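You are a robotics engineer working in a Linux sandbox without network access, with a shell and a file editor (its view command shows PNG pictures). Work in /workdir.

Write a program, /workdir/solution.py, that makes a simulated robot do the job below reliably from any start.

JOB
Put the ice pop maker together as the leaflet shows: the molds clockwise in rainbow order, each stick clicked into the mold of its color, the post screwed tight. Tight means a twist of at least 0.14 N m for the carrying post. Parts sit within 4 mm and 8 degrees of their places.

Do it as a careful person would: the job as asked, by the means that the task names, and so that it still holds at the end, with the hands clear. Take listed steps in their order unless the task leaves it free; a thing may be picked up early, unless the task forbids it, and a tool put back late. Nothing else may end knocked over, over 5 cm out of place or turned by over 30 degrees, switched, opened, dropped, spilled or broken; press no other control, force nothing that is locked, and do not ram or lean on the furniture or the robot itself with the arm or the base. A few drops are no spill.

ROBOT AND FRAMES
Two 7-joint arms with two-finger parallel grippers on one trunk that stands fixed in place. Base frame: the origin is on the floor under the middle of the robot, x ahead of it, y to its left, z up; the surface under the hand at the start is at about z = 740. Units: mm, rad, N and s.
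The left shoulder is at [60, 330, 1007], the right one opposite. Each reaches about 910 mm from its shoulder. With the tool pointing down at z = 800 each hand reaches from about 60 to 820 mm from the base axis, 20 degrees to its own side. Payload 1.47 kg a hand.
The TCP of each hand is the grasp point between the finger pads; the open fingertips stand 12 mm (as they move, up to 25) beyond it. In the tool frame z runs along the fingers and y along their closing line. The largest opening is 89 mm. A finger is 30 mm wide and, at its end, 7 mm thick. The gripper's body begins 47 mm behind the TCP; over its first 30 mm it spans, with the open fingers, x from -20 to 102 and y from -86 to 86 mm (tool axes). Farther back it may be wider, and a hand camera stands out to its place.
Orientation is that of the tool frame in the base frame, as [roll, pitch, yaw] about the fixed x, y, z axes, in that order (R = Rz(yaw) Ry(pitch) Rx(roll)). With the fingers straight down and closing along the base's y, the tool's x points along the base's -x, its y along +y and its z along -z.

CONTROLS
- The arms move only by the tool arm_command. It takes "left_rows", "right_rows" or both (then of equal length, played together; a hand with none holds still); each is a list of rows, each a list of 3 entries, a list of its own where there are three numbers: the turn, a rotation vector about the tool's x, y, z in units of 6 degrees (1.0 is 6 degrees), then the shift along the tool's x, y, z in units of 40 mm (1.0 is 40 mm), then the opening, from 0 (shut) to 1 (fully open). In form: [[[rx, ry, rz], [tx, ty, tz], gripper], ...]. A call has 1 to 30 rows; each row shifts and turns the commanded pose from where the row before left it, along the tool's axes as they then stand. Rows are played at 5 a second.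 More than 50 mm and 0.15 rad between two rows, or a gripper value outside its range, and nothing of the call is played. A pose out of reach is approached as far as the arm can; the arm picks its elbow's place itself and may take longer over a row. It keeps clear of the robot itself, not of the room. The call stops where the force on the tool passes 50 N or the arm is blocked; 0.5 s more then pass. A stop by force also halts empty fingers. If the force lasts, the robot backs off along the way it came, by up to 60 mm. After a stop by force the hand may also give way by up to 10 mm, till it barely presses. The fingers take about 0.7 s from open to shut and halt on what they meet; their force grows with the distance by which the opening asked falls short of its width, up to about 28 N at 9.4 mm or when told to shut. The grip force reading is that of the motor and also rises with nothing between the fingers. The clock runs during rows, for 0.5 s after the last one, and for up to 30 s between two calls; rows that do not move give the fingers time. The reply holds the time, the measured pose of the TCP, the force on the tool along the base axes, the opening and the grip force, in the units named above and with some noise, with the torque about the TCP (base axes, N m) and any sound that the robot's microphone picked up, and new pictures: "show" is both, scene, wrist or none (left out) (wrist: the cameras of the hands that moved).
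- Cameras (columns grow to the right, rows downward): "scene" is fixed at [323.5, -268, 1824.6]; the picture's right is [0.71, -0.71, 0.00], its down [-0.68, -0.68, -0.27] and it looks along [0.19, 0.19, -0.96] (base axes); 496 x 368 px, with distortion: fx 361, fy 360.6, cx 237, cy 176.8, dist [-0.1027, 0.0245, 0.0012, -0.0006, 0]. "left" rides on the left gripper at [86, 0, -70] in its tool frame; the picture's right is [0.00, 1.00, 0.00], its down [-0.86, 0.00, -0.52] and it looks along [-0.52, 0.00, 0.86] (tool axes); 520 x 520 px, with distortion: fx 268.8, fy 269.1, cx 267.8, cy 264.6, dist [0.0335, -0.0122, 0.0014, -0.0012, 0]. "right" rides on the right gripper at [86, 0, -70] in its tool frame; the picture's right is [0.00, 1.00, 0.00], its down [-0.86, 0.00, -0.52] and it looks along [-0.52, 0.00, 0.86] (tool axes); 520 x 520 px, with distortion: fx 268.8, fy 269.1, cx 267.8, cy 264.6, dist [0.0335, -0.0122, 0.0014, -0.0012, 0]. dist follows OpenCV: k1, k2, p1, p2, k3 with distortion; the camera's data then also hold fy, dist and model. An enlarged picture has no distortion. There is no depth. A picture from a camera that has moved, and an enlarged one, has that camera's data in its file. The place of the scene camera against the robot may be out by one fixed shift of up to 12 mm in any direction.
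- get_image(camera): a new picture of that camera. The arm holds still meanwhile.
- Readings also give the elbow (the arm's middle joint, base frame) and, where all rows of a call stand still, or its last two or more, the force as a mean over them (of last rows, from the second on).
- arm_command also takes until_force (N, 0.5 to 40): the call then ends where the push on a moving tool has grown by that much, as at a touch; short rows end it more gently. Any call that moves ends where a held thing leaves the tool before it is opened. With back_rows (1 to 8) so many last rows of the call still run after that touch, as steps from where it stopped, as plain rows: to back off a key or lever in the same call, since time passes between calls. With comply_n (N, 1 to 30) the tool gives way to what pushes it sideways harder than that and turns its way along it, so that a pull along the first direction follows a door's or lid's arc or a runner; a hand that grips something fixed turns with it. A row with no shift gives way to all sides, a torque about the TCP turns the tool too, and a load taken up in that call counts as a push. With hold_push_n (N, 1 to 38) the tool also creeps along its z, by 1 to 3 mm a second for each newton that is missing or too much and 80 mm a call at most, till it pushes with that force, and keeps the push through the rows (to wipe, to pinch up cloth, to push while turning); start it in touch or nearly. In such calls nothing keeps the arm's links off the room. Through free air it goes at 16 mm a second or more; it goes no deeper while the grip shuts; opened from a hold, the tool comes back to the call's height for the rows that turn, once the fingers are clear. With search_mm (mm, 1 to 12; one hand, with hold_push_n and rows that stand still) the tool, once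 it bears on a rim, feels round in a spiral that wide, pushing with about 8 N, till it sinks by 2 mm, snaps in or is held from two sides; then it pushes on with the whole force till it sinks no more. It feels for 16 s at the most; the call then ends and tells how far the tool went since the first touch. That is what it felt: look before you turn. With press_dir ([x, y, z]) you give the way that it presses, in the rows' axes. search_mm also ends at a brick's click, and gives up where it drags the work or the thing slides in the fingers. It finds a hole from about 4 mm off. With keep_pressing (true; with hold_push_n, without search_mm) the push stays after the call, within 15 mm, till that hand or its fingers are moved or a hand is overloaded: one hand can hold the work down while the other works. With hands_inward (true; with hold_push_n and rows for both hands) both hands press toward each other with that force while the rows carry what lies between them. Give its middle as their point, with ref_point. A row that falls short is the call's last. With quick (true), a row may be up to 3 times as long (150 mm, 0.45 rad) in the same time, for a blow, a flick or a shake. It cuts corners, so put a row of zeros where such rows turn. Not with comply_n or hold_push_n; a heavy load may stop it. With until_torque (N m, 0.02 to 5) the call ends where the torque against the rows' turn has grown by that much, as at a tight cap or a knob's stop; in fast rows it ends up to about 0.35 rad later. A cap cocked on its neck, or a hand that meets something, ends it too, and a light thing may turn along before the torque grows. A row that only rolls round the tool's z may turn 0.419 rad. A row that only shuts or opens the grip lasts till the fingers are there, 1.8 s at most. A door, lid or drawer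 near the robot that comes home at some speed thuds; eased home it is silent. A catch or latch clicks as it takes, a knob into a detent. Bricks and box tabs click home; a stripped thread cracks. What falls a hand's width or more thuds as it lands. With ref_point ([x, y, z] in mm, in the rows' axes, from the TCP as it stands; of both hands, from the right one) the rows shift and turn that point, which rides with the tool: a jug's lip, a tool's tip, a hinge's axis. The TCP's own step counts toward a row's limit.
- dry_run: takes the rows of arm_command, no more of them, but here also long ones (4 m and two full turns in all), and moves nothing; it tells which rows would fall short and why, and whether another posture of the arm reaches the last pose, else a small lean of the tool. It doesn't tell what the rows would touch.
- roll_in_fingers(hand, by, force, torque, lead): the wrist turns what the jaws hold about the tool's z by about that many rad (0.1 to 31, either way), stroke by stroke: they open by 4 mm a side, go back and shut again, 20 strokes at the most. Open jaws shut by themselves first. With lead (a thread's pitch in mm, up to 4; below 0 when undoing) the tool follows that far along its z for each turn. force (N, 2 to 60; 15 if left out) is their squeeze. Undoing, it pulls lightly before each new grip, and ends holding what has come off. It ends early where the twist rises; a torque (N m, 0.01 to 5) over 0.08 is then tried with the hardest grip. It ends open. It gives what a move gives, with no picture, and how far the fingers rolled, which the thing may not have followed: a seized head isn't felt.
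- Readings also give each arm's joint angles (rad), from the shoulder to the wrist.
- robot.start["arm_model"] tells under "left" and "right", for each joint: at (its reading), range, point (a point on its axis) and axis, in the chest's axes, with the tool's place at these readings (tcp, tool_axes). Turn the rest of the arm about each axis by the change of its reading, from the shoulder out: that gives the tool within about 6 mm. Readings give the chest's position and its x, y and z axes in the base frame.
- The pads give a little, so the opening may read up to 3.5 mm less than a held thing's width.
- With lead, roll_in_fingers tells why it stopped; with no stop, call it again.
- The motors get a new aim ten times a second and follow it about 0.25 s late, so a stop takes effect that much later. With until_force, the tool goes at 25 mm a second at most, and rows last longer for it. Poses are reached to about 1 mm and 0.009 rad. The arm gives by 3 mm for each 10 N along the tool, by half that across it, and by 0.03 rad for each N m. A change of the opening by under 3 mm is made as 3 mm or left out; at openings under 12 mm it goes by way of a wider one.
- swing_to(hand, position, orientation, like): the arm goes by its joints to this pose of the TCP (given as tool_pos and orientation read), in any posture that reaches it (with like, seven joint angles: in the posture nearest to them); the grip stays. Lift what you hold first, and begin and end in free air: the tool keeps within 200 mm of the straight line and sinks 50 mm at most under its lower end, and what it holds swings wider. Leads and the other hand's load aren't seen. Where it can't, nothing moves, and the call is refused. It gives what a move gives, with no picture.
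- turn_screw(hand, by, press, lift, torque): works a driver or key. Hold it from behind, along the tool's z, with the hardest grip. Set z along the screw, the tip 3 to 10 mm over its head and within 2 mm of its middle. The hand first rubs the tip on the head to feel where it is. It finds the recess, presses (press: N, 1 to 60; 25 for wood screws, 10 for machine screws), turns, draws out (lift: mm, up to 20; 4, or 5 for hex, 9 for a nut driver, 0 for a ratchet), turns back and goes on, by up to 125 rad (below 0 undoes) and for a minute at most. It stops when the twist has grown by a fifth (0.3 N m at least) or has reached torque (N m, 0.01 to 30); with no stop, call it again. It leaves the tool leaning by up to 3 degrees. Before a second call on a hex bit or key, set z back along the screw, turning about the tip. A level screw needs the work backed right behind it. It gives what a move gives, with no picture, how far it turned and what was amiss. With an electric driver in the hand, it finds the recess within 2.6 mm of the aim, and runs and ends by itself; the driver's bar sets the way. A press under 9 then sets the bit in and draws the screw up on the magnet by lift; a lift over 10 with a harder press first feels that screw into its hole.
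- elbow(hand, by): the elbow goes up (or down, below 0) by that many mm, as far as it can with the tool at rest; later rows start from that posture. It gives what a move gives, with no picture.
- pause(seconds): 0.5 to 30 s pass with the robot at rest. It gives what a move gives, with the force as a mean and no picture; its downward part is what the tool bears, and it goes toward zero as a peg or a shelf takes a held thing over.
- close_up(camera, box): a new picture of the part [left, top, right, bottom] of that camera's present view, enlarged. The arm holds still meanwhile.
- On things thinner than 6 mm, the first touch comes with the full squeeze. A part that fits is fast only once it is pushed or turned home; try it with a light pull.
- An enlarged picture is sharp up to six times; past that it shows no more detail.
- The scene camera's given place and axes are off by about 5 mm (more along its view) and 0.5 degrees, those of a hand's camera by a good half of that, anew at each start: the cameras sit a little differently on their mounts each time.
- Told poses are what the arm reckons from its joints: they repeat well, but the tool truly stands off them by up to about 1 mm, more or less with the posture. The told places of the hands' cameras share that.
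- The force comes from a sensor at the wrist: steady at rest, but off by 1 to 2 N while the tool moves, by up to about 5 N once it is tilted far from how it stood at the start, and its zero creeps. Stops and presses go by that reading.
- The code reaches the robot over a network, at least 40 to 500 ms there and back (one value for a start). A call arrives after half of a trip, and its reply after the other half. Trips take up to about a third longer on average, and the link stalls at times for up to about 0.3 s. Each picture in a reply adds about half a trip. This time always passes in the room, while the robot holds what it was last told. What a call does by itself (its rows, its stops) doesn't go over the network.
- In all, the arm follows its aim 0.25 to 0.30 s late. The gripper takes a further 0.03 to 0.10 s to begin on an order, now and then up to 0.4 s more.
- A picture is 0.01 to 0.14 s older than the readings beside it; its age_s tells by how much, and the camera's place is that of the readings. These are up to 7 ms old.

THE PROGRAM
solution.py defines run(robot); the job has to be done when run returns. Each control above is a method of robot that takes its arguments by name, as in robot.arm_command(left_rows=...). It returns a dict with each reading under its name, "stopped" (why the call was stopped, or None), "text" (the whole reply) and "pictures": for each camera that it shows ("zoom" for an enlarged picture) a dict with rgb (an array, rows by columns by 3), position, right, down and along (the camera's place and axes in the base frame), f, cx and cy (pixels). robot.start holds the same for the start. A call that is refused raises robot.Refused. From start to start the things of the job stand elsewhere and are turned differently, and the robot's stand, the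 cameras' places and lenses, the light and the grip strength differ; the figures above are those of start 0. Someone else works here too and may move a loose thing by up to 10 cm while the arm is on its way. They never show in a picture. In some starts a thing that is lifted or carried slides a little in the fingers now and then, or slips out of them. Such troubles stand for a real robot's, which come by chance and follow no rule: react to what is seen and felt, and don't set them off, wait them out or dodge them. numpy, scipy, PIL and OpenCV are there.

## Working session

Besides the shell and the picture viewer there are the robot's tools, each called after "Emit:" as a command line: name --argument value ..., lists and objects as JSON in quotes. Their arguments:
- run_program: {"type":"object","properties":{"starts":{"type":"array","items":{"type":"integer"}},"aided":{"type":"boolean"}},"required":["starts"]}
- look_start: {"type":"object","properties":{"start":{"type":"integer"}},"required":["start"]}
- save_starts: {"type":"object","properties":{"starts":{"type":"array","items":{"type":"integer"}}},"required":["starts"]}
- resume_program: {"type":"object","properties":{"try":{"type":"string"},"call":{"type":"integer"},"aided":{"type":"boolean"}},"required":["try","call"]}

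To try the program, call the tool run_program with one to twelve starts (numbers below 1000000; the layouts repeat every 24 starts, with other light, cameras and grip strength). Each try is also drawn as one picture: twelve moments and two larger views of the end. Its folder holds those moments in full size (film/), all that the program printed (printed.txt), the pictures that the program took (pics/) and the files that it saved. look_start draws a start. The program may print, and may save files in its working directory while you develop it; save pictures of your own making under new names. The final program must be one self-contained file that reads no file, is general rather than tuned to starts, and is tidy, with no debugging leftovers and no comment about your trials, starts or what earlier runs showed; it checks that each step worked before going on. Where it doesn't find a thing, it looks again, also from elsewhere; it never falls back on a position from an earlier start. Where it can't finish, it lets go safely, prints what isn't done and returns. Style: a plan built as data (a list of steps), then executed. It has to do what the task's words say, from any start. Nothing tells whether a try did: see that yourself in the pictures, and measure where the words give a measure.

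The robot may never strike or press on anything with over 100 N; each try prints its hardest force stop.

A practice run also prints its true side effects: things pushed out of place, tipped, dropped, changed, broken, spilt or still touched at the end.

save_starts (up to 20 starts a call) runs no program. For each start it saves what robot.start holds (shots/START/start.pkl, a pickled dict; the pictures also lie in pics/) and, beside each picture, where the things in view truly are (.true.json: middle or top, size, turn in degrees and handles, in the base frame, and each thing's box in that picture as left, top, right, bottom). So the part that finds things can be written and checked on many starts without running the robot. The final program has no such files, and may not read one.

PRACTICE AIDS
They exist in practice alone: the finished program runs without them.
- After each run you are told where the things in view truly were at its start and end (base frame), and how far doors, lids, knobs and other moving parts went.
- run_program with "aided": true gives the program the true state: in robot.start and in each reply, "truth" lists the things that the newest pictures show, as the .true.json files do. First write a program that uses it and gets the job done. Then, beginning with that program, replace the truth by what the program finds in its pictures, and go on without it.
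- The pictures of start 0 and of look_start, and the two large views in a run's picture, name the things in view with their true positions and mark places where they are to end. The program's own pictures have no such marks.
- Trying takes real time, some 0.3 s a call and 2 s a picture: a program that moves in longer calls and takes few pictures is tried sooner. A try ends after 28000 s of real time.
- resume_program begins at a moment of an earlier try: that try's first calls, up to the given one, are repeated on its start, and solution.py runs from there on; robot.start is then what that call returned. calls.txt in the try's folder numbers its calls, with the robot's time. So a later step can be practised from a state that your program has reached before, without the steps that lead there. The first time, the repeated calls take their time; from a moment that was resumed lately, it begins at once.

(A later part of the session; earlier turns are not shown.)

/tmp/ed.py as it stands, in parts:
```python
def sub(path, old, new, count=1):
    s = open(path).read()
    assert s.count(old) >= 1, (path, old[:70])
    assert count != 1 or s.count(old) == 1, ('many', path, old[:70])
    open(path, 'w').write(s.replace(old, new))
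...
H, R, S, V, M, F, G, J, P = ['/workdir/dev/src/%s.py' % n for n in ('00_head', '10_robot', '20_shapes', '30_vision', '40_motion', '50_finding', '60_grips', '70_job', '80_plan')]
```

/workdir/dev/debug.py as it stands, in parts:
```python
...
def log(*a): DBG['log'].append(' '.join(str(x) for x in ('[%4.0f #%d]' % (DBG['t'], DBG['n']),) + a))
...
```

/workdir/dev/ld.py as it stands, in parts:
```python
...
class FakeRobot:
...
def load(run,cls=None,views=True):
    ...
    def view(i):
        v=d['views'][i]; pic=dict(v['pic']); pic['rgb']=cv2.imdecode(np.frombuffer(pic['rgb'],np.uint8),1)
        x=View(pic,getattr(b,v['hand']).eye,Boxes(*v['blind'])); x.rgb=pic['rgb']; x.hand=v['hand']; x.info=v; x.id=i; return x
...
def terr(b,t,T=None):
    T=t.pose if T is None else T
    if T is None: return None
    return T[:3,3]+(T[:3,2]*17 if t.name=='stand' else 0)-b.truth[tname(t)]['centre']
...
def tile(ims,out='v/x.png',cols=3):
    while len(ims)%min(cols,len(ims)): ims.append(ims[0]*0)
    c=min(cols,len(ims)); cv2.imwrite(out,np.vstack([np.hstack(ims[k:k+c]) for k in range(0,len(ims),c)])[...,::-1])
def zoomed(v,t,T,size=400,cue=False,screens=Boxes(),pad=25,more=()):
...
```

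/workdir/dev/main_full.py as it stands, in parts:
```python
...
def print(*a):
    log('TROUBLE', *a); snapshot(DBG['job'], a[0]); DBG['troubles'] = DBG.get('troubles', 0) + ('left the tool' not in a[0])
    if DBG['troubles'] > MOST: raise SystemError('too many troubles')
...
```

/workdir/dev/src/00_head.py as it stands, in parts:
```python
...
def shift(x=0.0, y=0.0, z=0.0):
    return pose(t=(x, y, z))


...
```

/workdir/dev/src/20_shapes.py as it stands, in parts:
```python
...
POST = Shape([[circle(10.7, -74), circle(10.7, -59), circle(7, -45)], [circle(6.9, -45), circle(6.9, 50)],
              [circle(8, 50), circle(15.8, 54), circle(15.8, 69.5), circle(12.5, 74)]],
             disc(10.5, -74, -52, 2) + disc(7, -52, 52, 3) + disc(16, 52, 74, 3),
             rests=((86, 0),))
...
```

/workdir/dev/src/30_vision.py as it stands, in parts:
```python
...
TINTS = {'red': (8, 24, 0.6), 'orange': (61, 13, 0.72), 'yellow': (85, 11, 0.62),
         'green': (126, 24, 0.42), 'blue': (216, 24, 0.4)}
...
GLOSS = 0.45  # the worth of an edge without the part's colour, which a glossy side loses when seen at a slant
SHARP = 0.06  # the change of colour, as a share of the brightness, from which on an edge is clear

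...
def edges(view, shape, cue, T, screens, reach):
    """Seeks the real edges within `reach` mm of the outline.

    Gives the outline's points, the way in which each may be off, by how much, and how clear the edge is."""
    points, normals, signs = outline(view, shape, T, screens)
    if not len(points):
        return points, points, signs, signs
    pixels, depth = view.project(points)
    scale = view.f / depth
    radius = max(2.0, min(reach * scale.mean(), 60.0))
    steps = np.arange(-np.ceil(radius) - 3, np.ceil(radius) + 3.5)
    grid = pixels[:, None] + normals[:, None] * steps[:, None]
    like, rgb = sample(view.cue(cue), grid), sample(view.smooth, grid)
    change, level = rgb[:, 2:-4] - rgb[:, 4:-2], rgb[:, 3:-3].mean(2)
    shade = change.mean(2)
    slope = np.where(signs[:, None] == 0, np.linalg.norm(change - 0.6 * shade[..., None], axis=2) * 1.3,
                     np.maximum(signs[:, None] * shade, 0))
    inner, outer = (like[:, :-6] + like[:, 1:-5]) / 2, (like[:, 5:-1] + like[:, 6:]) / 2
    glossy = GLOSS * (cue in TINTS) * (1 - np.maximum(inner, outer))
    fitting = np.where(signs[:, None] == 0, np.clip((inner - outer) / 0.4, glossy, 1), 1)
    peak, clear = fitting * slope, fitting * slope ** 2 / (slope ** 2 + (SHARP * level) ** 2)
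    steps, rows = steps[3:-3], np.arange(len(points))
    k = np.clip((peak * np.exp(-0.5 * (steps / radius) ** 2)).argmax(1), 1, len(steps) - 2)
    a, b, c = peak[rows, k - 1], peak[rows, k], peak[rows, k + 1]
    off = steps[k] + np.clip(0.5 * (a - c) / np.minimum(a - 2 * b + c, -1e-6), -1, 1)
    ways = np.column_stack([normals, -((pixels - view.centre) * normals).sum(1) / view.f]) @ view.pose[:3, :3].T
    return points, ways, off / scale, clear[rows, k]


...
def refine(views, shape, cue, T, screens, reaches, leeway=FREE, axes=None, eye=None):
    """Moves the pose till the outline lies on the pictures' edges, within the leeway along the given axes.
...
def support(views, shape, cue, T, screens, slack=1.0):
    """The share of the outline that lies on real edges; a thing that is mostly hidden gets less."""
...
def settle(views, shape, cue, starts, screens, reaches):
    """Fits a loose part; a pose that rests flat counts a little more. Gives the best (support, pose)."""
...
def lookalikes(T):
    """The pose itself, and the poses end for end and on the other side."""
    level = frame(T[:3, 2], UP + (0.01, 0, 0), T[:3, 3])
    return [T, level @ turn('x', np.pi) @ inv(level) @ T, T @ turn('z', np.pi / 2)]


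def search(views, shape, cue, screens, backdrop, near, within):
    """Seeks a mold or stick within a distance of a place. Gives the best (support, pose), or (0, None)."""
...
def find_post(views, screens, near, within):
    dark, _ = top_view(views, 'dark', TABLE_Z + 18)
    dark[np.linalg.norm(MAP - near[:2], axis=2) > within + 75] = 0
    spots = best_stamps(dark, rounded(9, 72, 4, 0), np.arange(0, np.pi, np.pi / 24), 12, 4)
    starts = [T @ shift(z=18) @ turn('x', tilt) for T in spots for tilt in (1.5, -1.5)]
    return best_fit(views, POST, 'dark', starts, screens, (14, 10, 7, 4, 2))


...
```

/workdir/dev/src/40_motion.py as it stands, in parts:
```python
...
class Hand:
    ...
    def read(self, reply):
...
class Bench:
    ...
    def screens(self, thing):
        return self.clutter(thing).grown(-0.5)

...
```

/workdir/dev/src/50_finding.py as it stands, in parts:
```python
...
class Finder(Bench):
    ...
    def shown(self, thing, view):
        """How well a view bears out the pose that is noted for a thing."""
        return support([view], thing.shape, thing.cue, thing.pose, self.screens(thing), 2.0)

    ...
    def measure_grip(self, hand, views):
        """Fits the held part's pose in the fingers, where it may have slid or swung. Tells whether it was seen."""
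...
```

```bash
cd /workdir && sed -n '8,28p' runs/016_start9/log.txt | cut -c1-200; grep -n roll_in runs/016_start9/calls.txt | head -40 | cut -c1-200; echo; sed -n '62,82p;131,156p' runs/016_start5/log.txt | cut -c1-200; grep -h "seat post" runs/01[356]*/log.txt | cut -c1-150
```

```text
[ 116 #45] located post err [-0.4 -0.  -0.3] tilt 84/84 ['18:0.70', '19:0.59']
[ 122 #48] stand True [20] [-0.3 -0.7  0. ] [-0. -0.  0.] err [-1.1 -0.2  0. ] tilt 0/0
[ 126 #49] hold left w50 play7 cost0.2 z27 lean0 [-0. -0. -1.]
[ 153 #62] stand True [23] [0.7 0.3 0. ] [-0.  -0.   0.2] err [-1.  -0.2  0. ] tilt 0/0
[ 153 #62] slid left stand w50 play7 cost0.2 z27 lean0 [ -90.1 -138.    -0. ] [0.  0.  0.2]
[ 153 #62] pick post left w14 play7 cost2.0 z23 lean80 tilt 7
[ 168 #69] pass left w32 play6 cost0.9 z60 lean0 [440.   25.5 836.3]
[ 178 #74] grip left [26, 27] gap 13.6 score  0.47 moved [  0.2 -11.6   1.4] [-11.   -0.5  -0.8] err [-0.2  8.2  9.8] tilt 51/40
[ 192 #82] grip right [28, 29] gap 31.6 score  0.59 moved [-0.7 12.7  0.3] [10.9  0.6  0.2] err [ 0.1  0.1 -0.2] tilt 40/40
[ 202 #86] stand True [30] [-0.   0.7 -0. ] [0. 0. 0.] err [-0.4  0.2  0. ] tilt 0/0
[ 202 #86] hold left w50 play7 cost1.3 z27 lean36 [-0.5 -0.3 -0.8]
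[ 217 #95] grip right [33, 34] gap 31.6 score  0.52 moved [0.1 0.5 0.9] [ 0.  -0.   0.1] err [-0.3  0.1 -0.2] tilt 0/0
[ 217 #95] stand True [33, 34] [-0.7 -0.4  0. ] [-0.  0.  0.] err [-0.8  0.4  0. ] tilt 0/0
[ 226 #98] stopped arm_command stopped in row 8 (right hand): touch
[ 226 #98] lowered 7.0 [ 0.6 -0.8  0. ]
[ 242 #99] stopped roll_in_fingers the twist at the wrist rose to the torque asked for
[ 251 #105] stand True [35] [-0.2 -0.9  0. ] [-0.  -0.  -0.3] err [-1.9  0.  -0.4] tilt 0/0
[ 251 #105] seat post True [35] 0.80 [ 0.1 -0.1  2.7] [-0.1 -0.2  0. ] err [-2.  -0.4 -6.4] tilt 0/0
[ 259 #110] located red mold err [0.2 0.1 0.3] tilt 88/88 ['36:0.66', '37:0.85']
[ 259 #110] pick red mold left w25 play7 cost0.3 z-8 lean95 tilt 7
[ 277 #117] pass left w46 play6 cost0.8 z34 lean6 [506.1 139.7 862.4]
99:99 241.8 s roll_in_fingers
616:616 1157.5 s roll_in_fingers
618:618 1170.9 s roll_in_fingers
620:620 1184.2 s roll_in_fingers
622:622 1197.3 s roll_in_fingers
624:624 1210.5 s roll_in_fingers
626:626 1223.6 s roll_in_fingers
628:628 1237.3 s roll_in_fingers
630:630 1250.4 s roll_in_fingers
632:632 1269.9 s roll_in_fingers

[ 550 #247] stopped arm_command stopped in row 3 (right hand): it sank and bears again, or is held from two sides; the commanded pose is now the measured one
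[ 550 #247] FELT 1.2 [ 0.6 -0.4  0. ] [-0.8 -0.6 23.7] [ 0.8 -0.4  0.2] time: 549.6
[ 554 #252] stand True [76, 77] [-1.4 -0.5  0. ] [ 0.   0.  -0.9] err [ 0.5  0.4 -0.5] tilt 0/0
[ 554 #252] seat green mold True [76, 77] 0.81 [-1.4  0.6  0.9] [-0.5 -0.9  1.5] err [ 1.4  0.5 -0.5] tilt 0/0
[ 572 #275] TROUBLE put the blue mold in its pocket: the blue mold is not seen clearly
[ 592 #293] located blue mold err [1.8 0.1 5.6] tilt 86/88 ['96:0.81', '99:0.53', '101:0.68']
[ 596 #296] stand True [102] [ 0.9 -2.   0. ] [ 0.  -0.  -0.1] err [-1.5 -0.3 -0.5] tilt 0/0
[ 596 #296] TROUBLE put the blue mold in its pocket: there is no way to take the blue mold
[ 614 #310] located blue mold err [ 0.2 -0.9  1.5] tilt 88/88 ['105:0.62', '108:0.63', '110:0.64']
[ 616 #312] stand True [111] [ 0.3 -0.5  0. ] [ 0. -0.  0.] err [-2.1 -0.6 -0.5] tilt 0/0
[ 616 #312] pick blue mold left w42 play7 cost2.7 z-28 lean100 tilt 12
[ 632 #319] pass left w46 play6 cost1.6 z34 lean0 [ 505.  -124.7  869.3]
[ 640 #324] grip left [114, 115] gap 42.0 score  0.71 moved [-0.2 -0.2 -0.6] [-0.4 -0.5  0.3] err [-1.1 -0.7  0.6] tilt 70/70
[ 651 #332] grip right [116, 117] gap 45.6 score  0.67 moved [0.7 0.6 0.7] [ 2.5 -0.2 -0.2] err [-1.4 -1.2 -0.1] tilt 68/70
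[ 664 #340] grip right [119, 120] gap 45.6 score  0.59 moved [ 0.2 -1.4 -1.2] [-2.2 -0.1  0.1] err [-0.   1.9  0.6] tilt 2/2
[ 664 #340] stand True [119, 120] [0.4 2.5 0. ] [0.  0.  1.4] err [ 0.4 -1.2 -0.5] tilt 0/0
[ 674 #343] stopped arm_command stopped in row 7 (right hand): touch
[ 674 #343] lowered 1.2 [-0.5  0.8  0.3]
[ 678 #348] stand True [121, 122] [ 0.5 -0.1  0. ] [ 0.  0. -1.] err [ 0.2 -0.7 -0.5] tilt 0/0
[ 678 #348] seat blue mold True [121, 122] 0.78 [-0.8  1.   2.4] [ 0.5 -0.1  0.6] err [ 0.4  0.7 -0.8] tilt 0/0
[ 689 #354] located red stick err [0.4 0.2 0. ] tilt 71/72 ['123:0.84', '124:0.86']
[ 984 #524] located blue stick err [0.2 0.2 0.9] tilt 90/90 ['171:0.81', '172:0.86']
[ 984 #524] pick blue stick right w12 play7 cost7.3 z6 lean90 tilt 5
[ 998 #531] pass right w14 play7 cost0.5 z-31 lean150 [ 434.7 -127.4  857.1]
[1007 #537] grip right [175, 176] gap 8.4 score  0.55 moved [ 1.  -0.2 -0.8] [-0.1 -5.3  0.1] err [ 0.9 -1.9  0.8] tilt 149/142
[1021 #545] grip left [177, 178] gap 14.0 score  0.62 moved [-0.8 -0.  -0.9] [-0.7 -0.6 -0.5] err [ 0.9 -1.6  1.6] tilt 147/142
[1023 #546] pass left w20 play6 cost0.0 z26 lean0 [438.3  -2.4 937.5]
[1025 #548] REFUSED swing_to it found no way there; nothing moved
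[1037 #555] grip left [179, 180] gap 14.0 score  0.65 moved [-0.9 -0.7 -0.1] [-6.2 -0.7 -0.2] err [-1.5 -0.8  0.4] tilt 81/82
[1049 #563] grip right [181, 182] gap 19.2 score  0.66 moved [-0.6 -1.   1.6] [-0.5  1.1  0.5] err [-0.5 -2.1  1.5] tilt 82/82
[1060 #570] grip right [184, 185] gap 20.4 score  0.65 moved [ 1.  -0.8  1.4] [0.4 3.  1.5] err [-0.   2.4  3. ] tilt 3/2
[1060 #570] stand True [184, 185] [0.3 1.5 0. ] [0. 0. 1.] err [ 1.  -1.4 -0.5] tilt 0/0
[1060 #570] mold at [-0.9  0.2  0.1] [ 0.  -0.1  0.7] err [-0.9  0.6 -0.8] tilt 0/0
[1070 #573] stopped arm_command stopped in row 7 (right hand): touch
[1070 #573] lowered 6.1 [0.4 0.1 0.9]
[1087 #574] FELT 5.6 [-0.1  0.6  7.3] [1.  0.7 0.5] [ 0.2 -0.1  1.2] time: 1087.0
[1087 #574] TROUBLE click the blue stick into its mold: the blue stick caught on a rim
[1098 #580] stand True [186] [ 0.2 -1.5 -0. ] [ 0.  -0.  -1.2] err [-0.5 -0.6 -0.5] tilt 0/0
[1109 #587] grip right [188, 189] gap 20.4 score  0.66 moved [0.4 0.1 0.2] [ 0.  -0.3 -0.8] err [-0.4  2.9  3.5] tilt 0/2
[1109 #587] stand True [188, 189] [0.5 1.7 0. ] [0.  0.  1.2] err [ 1.1 -1.2 -0.5] tilt 0/0
[1109 #587] mold at [-1.4  0.7  0. ] [-0.  -0.1 -0.6] err [-1.   0.5 -0.8] tilt 0/0
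[1118 #590] stopped arm_command stopped in row 7 (right hand): touch
[1118 #590] lowered 5.9 [0.2 0.1 1.1]
[1135 #591] FELT 5.5 [-0.1 -0.1  7.5] [ 0.2 -0.4  0.4] [0.2 0.3 1. ] time: 1134.8
[1135 #591] TROUBLE click the blue stick into its mold: the blue stick caught on a rim
[1143 #595] PUT DOWN blue stick
[1180 #614] located blue stick err [ 0.1  0.8 -1. ] tilt 106/106 ['195:0.75', '196:0.73']
[ 427 #149] seat post True [44] 0.83 [0.1 0.1 0.4] [ 0.2 -0.1  0. ] err [1.3 0.9 0.4] tilt 0/0
[1511 #717] seat post True [211, 212] 0.60 [-0.2 -0.1  0.3] [-0.  -0.1  0. ] err [ 0.4 -0.7  0.4] tilt 0/0
[ 328 #121] seat post True [35] 0.84 [-0.1 -0.2  0.3] [ 0.3 -0.  -0. ] err [-0.3 -2.6 -2.4] tilt 0/0
[ 342 #121] seat post True [35] 0.84 [ 0.   0.1 -0.3] [-0.1 -0.1  0. ] err [-0.  -0.1  0.3] tilt 0/0
[1276 #691] seat post True [205, 206] 0.70 [-0.3 -0.2  0.7] [ 0.1 -0.3  0. ] err [-0.1 -0.3  0.3] tilt 0/0
[ 356 #121] seat post True [35] 0.85 [ 0.1 -0.  -0.1] [ 0.1 -0.1  0. ] err [0.2 0.8 1.1] tilt 0/0
[1213 #632] seat post True [196, 197] 0.63 [ 0.   0.6 -0.9] [-0.2 -0.2 -0. ] err [-1.6 -1.1  1. ] tilt 0/0
[ 320 #119] seat post True [35] 0.86 [ 0.2 -0.1  0.4] [ 0. -0. -0.] err [0.9 1.2 0.2] tilt 0/0
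[1232 #695] seat post True [212, 213] 0.66 [ 0.2 -0.3 -0.2] [ 0.2 -0.1  0. ] err [0.5 1.  0.2] tilt 0/0
[ 343 #120] seat post True [35] 0.86 [0.8 0.6 0.5] [ 0.   0.1 -0. ] err [ 2.3  3.  -0.9] tilt 0/0
[1242 #628] seat post True [197, 198] 0.44 [0.8 0.2 1.3] [-0.2  0.2 -0. ] err [ 0.8  1.  -0.8] tilt 0/0
[ 320 #124] seat post True [35] 0.83 [-0.1 -0.3  0.2] [ 0.4 -0.1 -0. ] err [-0.7 -0.3 -0.4] tilt 0/0
[ 965 #549] seat post True [158, 159] 0.57 [-0.2  0.2  0.2] [ 0.1 -0.5  0. ] err [ 0.3 -0.  -0.4] tilt 0/0
[ 377 #134] seat post True [41] 0.85 [0.2 0.4 0.4] [0. 0. 0.] err [-1.7 -2.  -0.7] tilt 0/0
[1070 #498] seat post True [148, 149] 0.64 [-0.3 -1.3 -0.7] [ 0.2 -0.3  0. ] err [ 0.1  0.  -0.7] tilt 0/0
[ 342 #120] seat post True [36] 0.85 [-0.  -0.1  0.2] [ 0.2 -0.1 -0. ] err [-1.  -2.3 -0.4] tilt 0/0
[1122 #555] seat post True [163, 164] 0.61 [0.1 0.5 1. ] [-0.1 -0.1  0. ] err [-1.  -0.1 -0.4] tilt 0/0
[ 310 #118] seat post True [35] 0.82 [ 0.1  0.  -0.3] [0.1 0.  0. ] err [-0.2 -0.3 -0.5] tilt 0/0
[1032 #579] seat post True [168, 169] 0.66 [ 0.  -0.5  0.6] [0.2 0.1 0. ] err [ 1.  -0.1 -0.5] tilt 0/0
[ 386 #160] seat post True [54] 0.81 [ 0.2 -0.1  0.4] [ 0.1  0.1 -0. ] err [-0.1 -1.6 -1.2] tilt 0/0
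[1066 #596] seat post True [179, 180] 0.60 [ 0.  -0.1  2.1] [ 0.4 -0.2 -0. ] err [ 0.6 -0.3 -1.2] tilt 0/0
[ 345 #125] seat post True [37] 0.84 [0.5 0.4 0.3] [-0.1  0.2 -0. ] err [ 0.8  0.9 -0.5] tilt 0/0
[1267 #664] seat post True [209, 210] 0.58 [-0.8 -0.5  1.7] [-0.2 -0.2 -0. ] err [ 0.1 -0.6 -0.5] tilt 0/0
[ 481 #193] seat post True [56] 0.84 [ 0.2 -0.1  0.5] [ 0.  -0.1  0. ] err [ 0.7 -0.  -0.7] tilt 0/0
[1201 #602] seat post True [175, 176] 0.61 [-0.1 -0.   0.9] [ 0.2 -0.3  0. ] err [ 0.6  0.4 -0.7] tilt 0/0
[ 356 #134] seat post True [41] 0.84 [0.1 0.2 0.1] [ 0. -0. -0.] err [-1.  -3.2 -0.3] tilt 0/0
[1171 #608] seat post True [176, 177] 0.50 [ 0.1 -0.5  2.1] [-0.   0.2  0. ] err [ 0.1  1.1 -0.3] tilt 0/0
[ 251 #105] seat post True [35] 0.80 [ 0.1 -0.1  2.7] [-0.1 -0.2  0. ] err [-2.  -0.4 -6.4] tilt 0/0
[1083 #591] seat post False [168, 169] 0.50 [0.  0.2 5.3] [-0.2 -0.1 -0. ] err [-1.3 -0.  -6.3] tilt 0/0
[1278 #652] seat post False [181] 0.18 [-0.1  0.   0.2] [-0.  -0.1 -0. ] err [-0.9 -0.9 -0.7] tilt 1/0
[1287 #659] seat post True [182, 183] 0.48 [-0.3  0.8  0.4] [-0.4 -0.4 -0. ] err [-1.6 -1.3 -0.7] tilt 1/0
[1297 #665] seat post True [184, 185] 0.50 [ 0.2  0.2 -0.4] [-0.6 -0.4 -0. ] err [-1.6 -1.2 -0.7] tilt 1/0
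```

```bash
cd /workdir && cp solution.py dev/bak/solution_016.py && cp -r dev/src dev/bak/src016 && cat > solution.py <<'E'
import numpy as np
def run(robot):
    def p(tag,r): print(tag, r['text'][:900].replace('\n',' | ') if tag.startswith('roll') else '', r['right_tool_pos'], r['right_force'], r['right_wrist_torque'], r['left_force'], r['left_wrist_torque'], [ (t['name'],t['centre']) for t in r.get('truth') or [] if 'post' in t['name']])
    p('start',robot.start)
    r=robot.roll_in_fingers(hand='right',by=2.1,lead=2.0,torque=0.2)
    print(r['text'][:300], '...', r['text'][-500:])
    p('a',r)
    p('b',robot.get_image(camera='left') | {k:v for k,v in r.items() if k.startswith(('left_','right_'))})
E
sed -n '95,101p' runs/016_start9/calls.txt
```

```text
95 217.3 s close_up
96 219.6 s arm_command
97 223.2 s arm_command
98 225.6 s arm_command
99 241.8 s roll_in_fingers
100 243.2 s arm_command
101 245.6 s swing_to
```

Emit:
resume_program --try "016_start9" --call 98 --aided true

```text
start 9: the program ran to its end; ended at 242 s after 2 calls; force stops 0; side effects: pop stand is still touched; picture: runs/017_start9/film.png
truly, at the start (base frame, mm): ice pop stand middle [636.0, -101.0, 757.0], turned 160.0 degrees; red mold middle [485.0, 153.0, 761.0], turned -178.0 degrees; orange mold middle [599.0, 114.0, 789.0], turned -133.0 degrees; yellow mold middle [488.0, 280.0, 752.0], turned -100.0 degrees; green mold middle [544.0, 55.0, 789.0], turned 166.0 degrees; blue mold middle [783.0, 120.0, 752.0], turned 89.0 degrees; red stick middle [536.0, -437.0, 765.0], turned 31.0 degrees; orange stick middle [645.0, -468.0, 765.0], turned -139.0 degrees; yellow stick middle [516.0, -339.0, 757.0], turned -104.0 degrees; green stick middle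 [732.0, -293.0, 765.0], turned 173.0 degrees; blue stick middle [646.0, -311.0, 765.0], turned -5.0 degrees; carrying post middle [727.0, 46.0, 759.0], turned 17.0 degrees; mold board middle [638.0, 157.0, 750.0], turned -90.0 degrees; stick board middle [638.0, -353.0, 774.0], turned -90.0 degrees
truly, at the end (base frame, mm): ice pop stand middle [471.0, -102.0, 757.0], turned 160.0 degrees; red mold middle [485.0, 153.0, 761.0], turned -178.0 degrees; orange mold middle [599.0, 114.0, 789.0], turned -133.0 degrees; yellow mold middle [488.0, 280.0, 752.0], turned -100.0 degrees; green mold middle [544.0, 55.0, 789.0], turned 166.0 degrees; blue mold middle [783.0, 120.0, 752.0], turned 89.0 degrees; red stick middle [536.0, -437.0, 765.0], turned 31.0 degrees; orange stick middle [645.0, -468.0, 765.0], turned -139.0 degrees; yellow stick middle [516.0, -339.0, 757.0], turned -104.0 degrees; green stick middle [732.0, -293.0, 765.0], turned 173.0 degrees; blue stick middle [646.0, -311.0, 765.0], turned -5.0 degrees; carrying post middle [471.0, -102.0, 840.0], turned 141.0 degrees; mold board middle [638.0, 157.0, 750.0], turned -90.0 degrees; stick board middle [638.0, -353.0, 774.0], turned -90.0 degrees; ice pop leaflet middle [922.0, -153.0, 873.0], turned -86.0 degrees
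start  [471.8, -101.8, 915.4] [0.6, -0.8, 0.0] [0.09, 0.1, -0.04] [-0.3, 0.1, -0.1] [0.1, 0.06, -0.07] [('carrying post', [471.0, -101.0, 840.0])]
time: 241.8
left_tool_pos: [528.7, -63.1, 777.6]
left_orientation: [-3.138, 0.621, 0.592]
left_force: [-0.6, -0.7, 0.2]
left_mean force: [-0.65, -1.08, 0.42]
left_wrist_torque: [0.2, -0.01, 0.02]
left_finger_gap: 50.8
left_finger_force: 27.7
left_joint angles: [0.508, 0.953, -0.009, 1.208, 0.565, 1. ... ]
right_orientation: [3.104, 0.187, -0.735]
right_force: [0.7, -0.2, 0.1]
right_mean force: [0.72, -0.35, -0.46]
right_wrist_torque: [0.02, 0.09, -0.02]
right_finger_gap: 46.3
right_finger_force: 0.0
right_joint angles: [0.421, 0.138, 0.021, 2.012, 0.173, 1.108, 1.084]
right_elbow: [144.2, -291.1, 1290.0]
chest position: [0.0, -0.0, 1007.0]
chest axes: [[1.0, 0.0, 0.0], [0.0, 1.0, 0.0], [0.0, 0.0, 1.0]]
fingers rolled: 0.908
strokes: 2
stopped: the twist at the wrist rose to the torque asked for
a  [471.4, -100.5, 916.4] [0.7, -0.2, 0.1] [0.02, 0.09, -0.02] [-0.6, -0.7, 0.2] [0.2, -0.01, 0.02] [('carrying post', [471.0, -102.0, 840.0])]
b  [471.4, -100.5, 916.4] [0.7, -0.2, 0.1] [0.02, 0.09, -0.02] [-0.6, -0.7, 0.2] [0.2, -0.01, 0.02] [('carrying post', [471.0, -102.0, 840.0])]
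```

```bash
cd /workdir && cp dev/bak/solution_016.py solution.py && cat > dev/t6.py <<'E'
exec(open('dev/ld.py').read())
b=load('016_start9')
ims=[]
for i in (26,27):
    v=b.view(i); T=v.info['things']['post']; U=b.view(28).info['things']['post']
    ims.append(zoomed(v,b.post,T,520,more=[U])); ims.append(zoomed(v,b.post,T,520,cue=True))
tile(ims,cols=4)
E
python3 dev/t6.py; grep -h -A1 "pass .* w32" runs/01[356]*/log.txt | grep grip | cut -c1-150
```

```text
[ 158 #71] grip left [24, 25] gap 13.3 score  0.59 moved [ 0.5 -0.2  1.1] [-1.2 -0.8  0.1] err [ 0.7 -0.5  0.2] tilt 49/50
[ 170 #71] grip left [24, 25] gap 13.5 score  0.55 moved [ 0.1 -1.  -0.7] [0.3 0.3 0.1] err [ 0.6  0.2 -0.4] tilt 45/45
[ 174 #70] grip left [24, 25] gap 13.7 score  0.46 moved [-0.8 -1.5 -0.3] [0.8 0.1 0. ] err [-0.3  0.  -0.9] tilt 51/51
[ 143 #66] grip left [22, 23] gap 14.0 score  0.55 moved [-0.3 -1.1 -1.1] [-0.2  0.1 -0. ] err [ 1.1  0.4 -0.8] tilt 50/50
[ 169 #69] grip left [24, 25] gap 13.6 score  0.61 moved [ 0.2 -0.6  0.9] [ 1.8  0.5 -0. ] err [-0.7 -0.8  0.7] tilt 62/62
[ 160 #76] grip left [26, 27] gap 13.3 score  0.69 moved [ 0.1 -1.1  0.6] [ 1.5 -0.1  0. ] err [ 0.1  0.2 -0.1] tilt 46/46
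[ 184 #75] grip left [27, 28] gap 14.0 score  0.68 moved [-0.4 -0.1 -1.5] [3.1 0.7 0.2] err [ 0.  -1.   1.3] tilt 42/42
[ 168 #73] grip left [27, 28] gap 14.0 score  0.52 moved [-0.2 -1.3 -0.2] [-0.1  0.4 -0. ] err [-0.4  1.1  1.1] tilt 45/45
[ 150 #71] grip left [26, 27] gap 13.6 score  0.69 moved [-0.5  0.2 -0.3] [ 0.5 -0.4 -0.1] err [-0.9 -0.4 -0.7] tilt 50/50
[ 222 #113] grip left [45, 46] gap 14.1 score  0.59 moved [0.1 0.2 1.5] [1.6 0.  0.1] err [ 0.1 -0.2  0. ] tilt 67/67
[ 168 #74] grip left [26, 27] gap 13.6 score  0.57 moved [ 1.5 -2.3  0.5] [2.  0.2 0.1] err [ 0.  -1.   0.5] tilt 62/62
[ 172 #74] grip left [27, 28] gap 13.6 score  0.63 moved [ 1.2 -1.6  0.4] [-0.2 -0.2 -0.1] err [-0.4  0.4 -0. ] tilt 51/51
[ 308 #145] grip right [47, 48] gap 13.6 score  0.62 moved [-0.4 -0.7 -0. ] [ 1.1  0.5 -0.1] err [ 0.4  1.2 -0.5] tilt 66/66
[ 187 #87] grip left [32, 33] gap 13.7 score  0.37 moved [-0.1  0.1 -2.1] [ 2.7 -0.2  0.1] err [ 0.3  0.2 -1. ] tilt 48/49
[ 175 #75] grip left [26, 27] gap 13.6 score  0.44 moved [ 0.2  1.6 -0.3] [ 2.1  0.1 -0.1] err [-0.2 -0.7 -1.4] tilt 58/60
[ 292 #141] grip right [46, 47] gap 13.6 score  0.53 moved [0.3 0.2 0.7] [-0.7  0.4 -0.1] err [ 0.4 -0.6  0.3] tilt 51/51
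[ 409 #208] grip left [67, 68] gap 13.6 score  0.56 moved [0.2 0.4 0.4] [-1.2  0.2 -0. ] err [ 0.  -0.3 -0.5] tilt 52/52
[ 178 #74] grip left [26, 27] gap 13.6 score  0.47 moved [  0.2 -11.6   1.4] [-11.   -0.5  -0.8] err [-0.2  8.2  9.8] tilt 51/40
```

View /workdir/v/x.png

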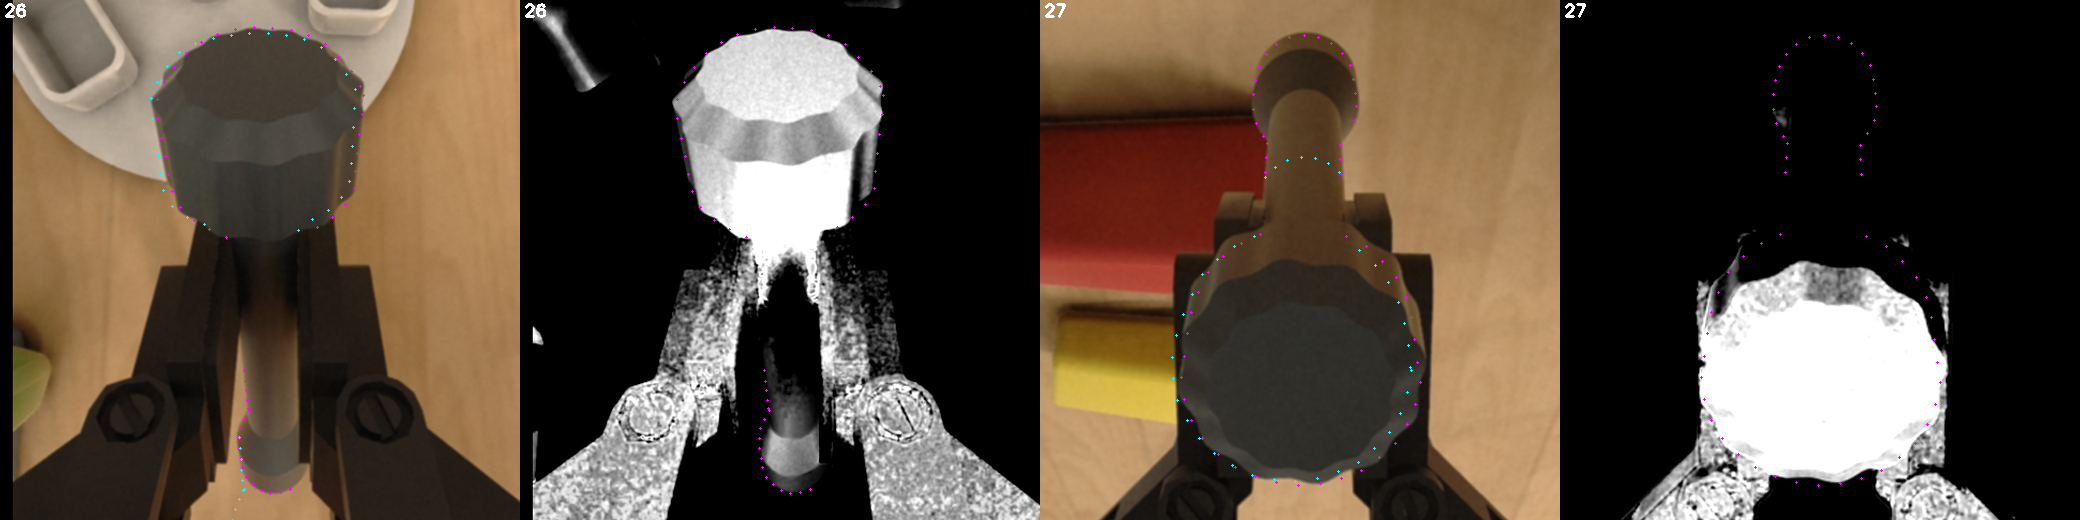

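```bash
cd /workdir && cat dev/ev2.py; cat dev/ed.py; cat dev/main_full.py; cat dev/build.sh
```

```text
__name__='x'; exec(open('dev/ev.py').read()); PIN=1; __name__='__main__'
from multiprocessing import Pool
def locates(b,run):
    rows=[]
    for l in open(f'runs/{run}/log.txt'):
        m=re.search(r'located (post|\w+ \w+) err.*\[(\'.*)\]',l)
        if not m: continue
        ids=[int(x) for x in re.findall(r"'(\d+):",m[2])]; p=b.by[m[1]]; at(b,ids[0]); V=[]
        if p.pose is None: continue
        for i in ids:
            V.append(b.view(i)); sc,T=settle(V,p.shape,p.cue,lookalikes(p.pose)[:1 if len(V)==1 else 2 if p is b.post else 3],b.screens(p),(8,5,3,2,1.5))
            if T is not None: p.pose=T
        b.truth={k:t for v in V for k,t in v.info['truth'].items()}
        if tname(p) in b.truth: rows.append((run,ids[0],p.name,terr(b,p),sc,[round(b.shown(p,v),2) for v in V]))
    return rows
def job(a):
    global GLOSS,SHARP
    run,GLOSS,SHARP,what=a; b=load(run); recal(b,ON_TABLE)
    return evaluate(b,run) if 'h' in what else [], locates(b,run) if 'l' in what else []
runs=[os.path.basename(d) for d in sorted(glob.glob(f'runs/{sys.argv[1]}*'))]
for g,s in eval(sys.argv[3]):
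    with Pool(2) as P: R=P.map(job,[(r,g,s,sys.argv[2]) for r in runs])
    print('GLOSS',g,'SHARP',s)
    if 'h' in sys.argv[2]:
        A=np.array(sum((r[0] for r in R),[]))
        for k in(0,1): r=A[A[:,0]==k]; print('  stick' if k else '  other',len(r),'rms',np.sqrt((r[:,1:]**2).mean(0)).round(2).tolist(),'max',np.abs(r[:,1:]).max(0))
    if 'l' in sys.argv[2]:
        L=sum((r[1] for r in R),[]); e=np.array([np.linalg.norm(x[3]) for x in L]); sc=np.array([x[4] for x in L])
        print('  locate',len(L),'median %.2f'%np.median(e),'score pct',np.percentile(sc[e<3],[0,5,25,50]).round(2).tolist())
        for x in L:
            if np.linalg.norm(x[3])>3: print('    ',*x[:4],'%.2f'%x[4],np.array(x[5]).tolist())
def sub(path, old, new, count=1):
    s = open(path).read()
    assert s.count(old) >= 1, (path, old[:70])
    assert count != 1 or s.count(old) == 1, ('many', path, old[:70])
    open(path, 'w').write(s.replace(old, new))
def method(path, name, new):
    """Replace a whole method (4-space indented def) by new text."""
    import re
    s = open(path).read()
    m = re.search(r'^    def %s\(.*?(?=^    def |^    @|^\S|\Z)' % name, s, re.S | re.M)
    assert m, name
    tail = m.group(0)[len(m.group(0).rstrip('\n')):]
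    open(path, 'w').write(s[:m.start()] + (new.strip('\n') + tail if new else '') + s[m.end():])
def function(path, name, new):
    import re
    s = open(path).read()
    m = re.search(r'^def %s\(.*?(?=^\S|\Z)' % name, s, re.S | re.M)
    assert m, name
    tail = m.group(0)[len(m.group(0).rstrip('\n')):]
    open(path, 'w').write(s[:m.start()] + (new.strip('\n') + tail if new else '') + s[m.end():])
H, R, S, V, M, F, G, J, P = ['/workdir/dev/src/%s.py' % n for n in ('00_head', '10_robot', '20_shapes', '30_vision', '40_motion', '50_finding', '60_grips', '70_job', '80_plan')]
_run, _Job, _print = run, Job, print
def print(*a):
    log('TROUBLE', *a); snapshot(DBG['job'], a[0]); DBG['troubles'] = DBG.get('troubles', 0) + ('left the tool' not in a[0])
    if DBG['troubles'] > MOST: raise SystemError('too many troubles')
MOST = 7
def Job(robot):
    DBG['job'] = _Job(robot); return DBG['job']
def _survey(s, r, pre):
    log('survey', '; '.join('%s %s' % (p.name, terr(p)[4:]) for p in s.parts))
wrap(Finder, 'survey', _survey)
for _name in ('find_stand', 'find_leaflet', 'find_boards', 'find_table'):
    def _w(f, name):
        def g(*a):
            r = f(*a)
            log(name, r if name == 'find_table' else ['%.2f %s' % (s, T[:2, 3]) for s, T in (r if name == 'find_boards' else [r])]); return r
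        return g
    globals()[_name] = _w(globals()[_name], _name)
_glide = Bench.glide
def glide(self, hand, T, *a, **k):
    r = _glide(self, hand, T, *a, **k)
    if 'heard' in r['text']: log(r['text'][r['text'].index('heard'):].split('\n')[0], hand.force)
    return r
Bench.glide = glide
def run(robot):
    try: _run(robot)
    except SystemError: log('GAVE UP')
    except Exception: _print(traceback.format_exc()[-600:]); log('CRASH', traceback.format_exc()[-1500:])
    log('END', sum(p.done for p in DBG['job'].parts), 'cpu %.0f' % time.process_time(), 'MB', __import__('resource').getrusage(0).ru_maxrss // 1024)
    dump(DBG['job']); open('log.txt', 'w').write('\n'.join(DBG['log']) + '\n')
#!/bin/bash
# build.sh final | build.sh <extra files...>
cd /workdir
if [ "$1" = final ]; then cat dev/src/*.py > solution.py; else cat dev/src/*.py dev/debug.py "$@" > solution.py; fi
python3 -m py_compile solution.py && wc -l solution.py
```

```bash
cd /workdir && cat dev/ev.py && cat > dev/e1.py <<'E'
exec(open('dev/ed.py').read())
sub(V,"np.linalg.norm(change - 0.6 * shade[..., None], axis=2) * 1.3","np.linalg.norm(change - (SHADE if cue == 'dark' else 0.6) * shade[..., None], axis=2) * 1.3")
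sub(V,"GLOSS * (cue in TINTS) *","(DGLOSS if cue == 'dark' else GLOSS * (cue in TINTS)) *")
sub(V,"SHARP = 0.06 ","SHADE, DGLOSS = 0.6, 0\nSHARP = 0.06 ")
E
python3 dev/e1.py; cat > dev/ev4.py <<'E'
exec(open('dev/ld.py').read())
import re,os
from multiprocessing import Pool
def at(b,i):
    for n,T in b.d['views'][i]['things'].items(): b.by[n].pose=T
def tl(b,T): return abs(np.degrees(np.arccos(np.clip(T[2,2],-1,1)))-b.truth['carrying post']['tilt'])
def job(a):
    global SHADE,DGLOSS
    run,SHADE,DGLOSS=a; b=load(run); G=[];L=[];Sv=[]; p=b.post
    first=True
    for l in open(f'runs/{run}/log.txt'):
        m=re.search(r'grip (\w+) \[([\d, ]+)\] gap ([\d.]+)',l)
        if re.search(r'pick (\w+)',l): cur=re.search(r'pick (\w+)',l)[1]
        if m and cur=='post':
            V=[b.view(int(i)) for i in m[2].split(',')]; at(b,V[0].id); h=getattr(b,m[1]); h.held=p; h.pose=[v for v in V if v.hand==h.name][0].info['tool']; h.width=float(m[3])
            b.truth={k:t for v in V for k,t in v.info['truth'].items()}
            ok=b.measure_grip(h,V); h.held=None
            if 'carrying post' in b.truth: G.append((run,V[0].id,np.linalg.norm(terr(b,p)),tl(b,p.pose),support(V,POST,'dark',p.pose,b.screens(p))))
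        m=re.search(r'located post err.*\[(\'.*)\]',l)
        if m:
            ids=[int(x) for x in re.findall(r"'(\d+):",m[1])]; at(b,ids[0]); V=[]
            for i in ids:
                V.append(b.view(i)); sc,T=settle(V,p.shape,p.cue,lookalikes(p.pose)[:1 if len(V)==1 else 2],b.screens(p),(8,5,3,2,1.5))
                if T is not None: p.pose=T
            b.truth={k:t for v in V for k,t in v.info['truth'].items()}
            # score of wrong places
            wrong=max(support(V,POST,'dark',refine(V,POST,'dark',shift(*d)@p.pose,b.screens(p),(8,5,3,2,1.5)),b.screens(p)) for d in ((30,30,0),(-30,30,0),(30,-30,0),(-30,-30,0)))
            L.append((run,ids[0],np.linalg.norm(terr(b,p)),tl(b,p.pose),sc,wrong))
    V=[b.view(i) for i in range(8)]; at(b,17); p.pose=None
    b.truth={k:t for v in V for k,t in v.info['truth'].items()}
    board=b.plates.poses[1]
    for t in b.parts: t.pose=None
    sc,T=find_post(V,b.screens(p),board[:3,3],300); Sv.append((run,0,np.linalg.norm(terr(b,p,T)),tl(b,T),sc))
    return G,L,Sv
runs=[os.path.basename(os.path.dirname(d)) for d in sorted(glob.glob(f'runs/{sys.argv[1]}*/data.pkl'))]
for s,g in eval(sys.argv[2]):
    with Pool(2) as P: R=P.map(job,[(r,s,g) for r in runs])
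    print('SHADE',s,'DGLOSS',g)
    for k,n in enumerate(('grip','locate','survey')):
        X=sum((r[k] for r in R),[]); A=np.array([x[2:] for x in X])
        print('  ',n,len(X),'err med %.2f max %.1f tilt max %.1f'%(np.median(A[:,0]),A[:,0].max(),A[:,1].max()),'score',np.percentile(A[:,2],[0,10,50]).round(2).tolist(),'wrong',A[:,3:].round(2).ravel().tolist(),[(x[0][-7:],x[1],round(x[2],1),round(x[4],2)) for x in X if x[2]>4])
E
time python3 dev/ev4.py '01[56]' "[(0.6,0),(0.6,0.45),(0.3,0.45),(0.3,0.6)]"
```

```text
exec(open('dev/ld.py').read())
import re,os
def at(b,i):
    for n,T in b.d['views'][i]['things'].items(): b.by[n].pose=T
def hovers(run):
    L=open(f'runs/{run}/log.txt').read().split('\n'); out=[]; last=-9
    for k,l in enumerate(L):
        m=re.search(r'grip (\w+) \[(\d+), (\d+)\]',l)
        if m and 'stand True' in L[k+1]:
            i=int(m[2])
            if i>last+2: out.append((m[1],i,int(m[3])))
            last=i
    return out
def recal(b,leeway,joint=False):
    for h,ids in((b.right,range(8,12)),(b.left,range(12,16))):
        V=[b.view(i) for i in ids]; h.eye.mount=np.eye(4)
        _,T=find_stand(V,Boxes()); T[2,3]=TABLE_Z; T=shift(*T[:3,3])@turn('z',yaw_of(T))
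        T=refine(V,STAND,'white',T,Boxes(),(6,4,3,2,1.5),leeway,eye=h.eye)
def held_at(b,i,name):
    at(b,i); tool=[b.d['views'][k]['tool'] for k in(i,i+1) if b.d['views'][k]['hand']==name][0]
    p=min(b.parts,key=lambda p:np.linalg.norm(p.pose[:3,3]-tool[:3,3]) if p.pose is not None else 1e9)
    return p,tool
def evaluate(b,run,verbose=False):
    rows=[]
    for name,i,j in hovers(run):
        h=getattr(b,name); p,tool=held_at(b,i,name); V=[b.view(i),b.view(j)]
        b.truth={**V[0].info['truth'],**V[1].info['truth']}
        b.stand.pose=b.stand.pose.copy(); dz=TABLE_Z-b.stand.pose[2,3]
        for q in b.parts: q.seated= q.pose is not None and apart(q.pose,b.stand.pose@q.seat)[0]<0.5
        b.note_stand(shift(z=dz*PIN)@b.stand.pose)
        h.pose,h.held,h.width=tool,p,{MOLD:46,STICK:20.5,POST:31.6}[p.shape]
        b.measure_grip(h,V); b.follow_stand(V); place=b.place_for(p,V); h.held=None
        try:
            ref=terr(b,b.molds[b.sticks.index(p)],place@inv(STICK_IN_MOLD)) if p in b.sticks else terr(b,b.stand)
            e=terr(b,p); t=b.truth[tname(p)]
        except KeyError: continue
        tilt=np.degrees(np.arccos(p.pose[2,2]))-t['tilt']
        rows.append((p.shape is STICK,*(e-ref),tilt))
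        if verbose: print(run,i,p.name,e,ref,'%.1f'%tilt)
    return rows
if __name__=='__main__':
  for PIN,leeway in((0,None),(1,(30,30,0.001,1e-5,1e-5,0.5))):
    A=[]
    for d in sorted(glob.glob(f'runs/{sys.argv[1]}*')):
        run=os.path.basename(d); b=load(run)
        if leeway: recal(b,leeway)
        r=np.array(evaluate(b,run)); A.append(r)
        print(run,[h.eye.mount[:3,3] for h in b.hands],'mean',r[:,1:].mean(0),'max',np.abs(r[:,1:]).max(0))
    A=np.vstack(A)
    for s in(0,1): r=A[A[:,0]==s]; print('stick' if s else 'other',len(r),'rms',np.sqrt((r[:,1:]**2).mean(0)).round(2).tolist())
SHADE 0.6 DGLOSS 0
   grip 36 err med 0.91 max 13.0 tilt max 11.2 score [0.37, 0.52, 0.63] wrong [] [('_start9', 26, np.float64(13.0), np.float64(0.47))]
   locate 14 err med 1.47 max 35.5 tilt max 28.2 score [0.23, 0.39, 0.66] wrong [0.31, 0.1, 0.09, 0.31, 0.13, 0.07, 0.16, 0.11, 0.25, 0.25, 0.26, 0.29, 0.17, 0.13] [('start10', 18, np.float64(4.5), np.float64(0.56)), ('_start6', 18, np.float64(19.2), np.float64(0.32)), ('_start6', 38, np.float64(35.5), np.float64(0.23))]
   survey 10 err med 2.31 max 6.6 tilt max 2.8 score [0.35, 0.38, 0.54] wrong [] [('start10', 0, np.float64(6.6), np.float64(0.5))]
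SHADE 0.6 DGLOSS 0.45
   grip 36 err med 0.82 max 2.7 tilt max 1.3 score [0.43, 0.57, 0.67] wrong [] []
   locate 14 err med 1.21 max 35.4 tilt max 29.2 score [0.26, 0.63, 0.68] wrong [0.35, 0.15, 0.13, 0.31, 0.14, 0.15, 0.25, 0.12, 0.26, 0.28, 0.32, 0.32, 0.14, 0.13] [('_start6', 38, np.float64(35.4), np.float64(0.26))]
   survey 10 err med 2.64 max 7.3 tilt max 1.9 score [0.37, 0.41, 0.59] wrong [] [('start10', 0, np.float64(7.3), np.float64(0.57))]
SHADE 0.3 DGLOSS 0.45
   grip 36 err med 0.82 max 2.7 tilt max 1.3 score [0.44, 0.57, 0.67] wrong [] []
   locate 14 err med 1.38 max 43.5 tilt max 32.7 score [0.27, 0.41, 0.69] wrong [0.36, 0.16, 0.15, 0.35, 0.17, 0.18, 0.3, 0.15, 0.28, 0.3, 0.34, 0.35, 0.19, 0.16] [('_start6', 38, np.float64(43.5), np.float64(0.27)), ('_start7', 26, np.float64(10.9), np.float64(0.37))]
   survey 10 err med 2.51 max 6.8 tilt max 1.7 score [0.36, 0.42, 0.59] wrong [] [('start10', 0, np.float64(6.8), np.float64(0.57)), ('_start7', 0, np.float64(4.2), np.float64(0.54))]
SHADE 0.3 DGLOSS 0.6
   grip 36 err med 0.77 max 2.7 tilt max 1.4 score [0.45, 0.6, 0.69] wrong [] []
   locate 14 err med 1.91 max 44.2 tilt max 32.9 score [0.31, 0.4, 0.69] wrong [0.37, 0.17, 0.18, 0.35, 0.18, 0.24, 0.29, 0.19, 0.3, 0.35, 0.35, 0.33, 0.2, 0.22] [('_start6', 18, np.float64(17.2), np.float64(0.4)), ('_start6', 38, np.float64(44.2), np.float64(0.31)), ('_start7', 26, np.float64(8.1), np.float64(0.42))]
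   survey 10 err med 2.92 max 7.0 tilt max 4.0 score [0.39, 0.44, 0.58] wrong [] [('start10', 0, np.float64(7.0), np.float64(0.57)), ('start12', 0, np.float64(4.1), np.float64(0.39))]
real	2m9.837s
user	3m10.914s
sys	0m1.640s
```

```bash
cd /workdir && cat > dev/e1.py <<'E'
exec(open('dev/ed.py').read())
sub(V,"np.linalg.norm(change - (SHADE if cue == 'dark' else 0.6) * shade[..., None], axis=2) * 1.3","np.linalg.norm(change - 0.6 * shade[..., None], axis=2) * 1.3")
sub(V,"(DGLOSS if cue == 'dark' else GLOSS * (cue in TINTS)) *","GLOSS * (cue in TINTS or cue == 'dark') *")
sub(V,"SHADE, DGLOSS = 0.6, 0\n","")
E
python3 dev/e1.py; cat > dev/t6.py <<'E'
exec(open('dev/ld.py').read())
b=load('016_start12'); p=b.post
print([(i,v['call'],v['hand'],v['things']['post'] is not None and v['things']['post'][:3,3].round().tolist()) for i,v in enumerate(b.d['views'][:40]) if i>15])
T=b.d['views'][39]['things']['post']; print(T[:3,3])
ims=[]
for n,U in b.d['views'][39]['things'].items(): b.by[n].pose=U
ids=[0,1,2,3,18,19,20,24,25,26,37,38]
for i in ids:
    v=b.view(i); print(i,'%.2f'%b.shown(p,v),end='; '); ims.append(np.vstack([zoomed(v,p,T,250,pad=12),zoomed(v,p,T,250,cue=True,pad=12)]))
tile(ims,cols=6)
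for ids in([0,1,2,3,4,5,6,7],[18,19,20],[24,25,26]):
    sc,U=find_post([b.view(i) for i in ids],b.screens(p),T[:3,3],1000); print(sc,U[:3,3])
E
python3 dev/t6.py
```

```text
[(16, 39, 'left', False), (17, 41, 'left', False), (18, 43, 'left', False), (19, 45, 'left', False), (20, 47, 'left', False), (21, 50, 'right', False), (22, 52, 'right', False), (23, 54, 'right', False), (24, 56, 'right', [693.0, -247.0, 756.0]), (25, 57, 'right', [697.0, -251.0, 766.0]), (26, 59, 'right', [699.0, -154.0, 754.0]), (27, 60, 'right', [699.0, -154.0, 754.0]), (28, 63, 'left', False), (29, 65, 'left', False), (30, 67, 'left', False), (31, 70, 'right', False), (32, 72, 'right', False), (33, 74, 'right', False), (34, 77, 'left', False), (35, 79, 'left', False), (36, 81, 'left', False), (37, 83, 'left', [679.0, 362.0, 761.0]), (38, 85, 'left', [679.0, 362.0, 762.0]), (39, 87, 'left', [679.0, 362.0, 763.0])]
[678.9 362.2 762.7]
0 0.76; 1 0.32; 2 0.39; 3 0.38; 18 0.57; 19 0.62; 20 0.23; 24 0.00; 25 0.14; 26 0.00; 37 0.76; 38 0.71; 0.4705273684940397 [679.5 360.1 761. ]
0.2618608985014769 [209.2 -90.5 755.4]
0.2205373519930533 [212.9 186.7 762. ]
```

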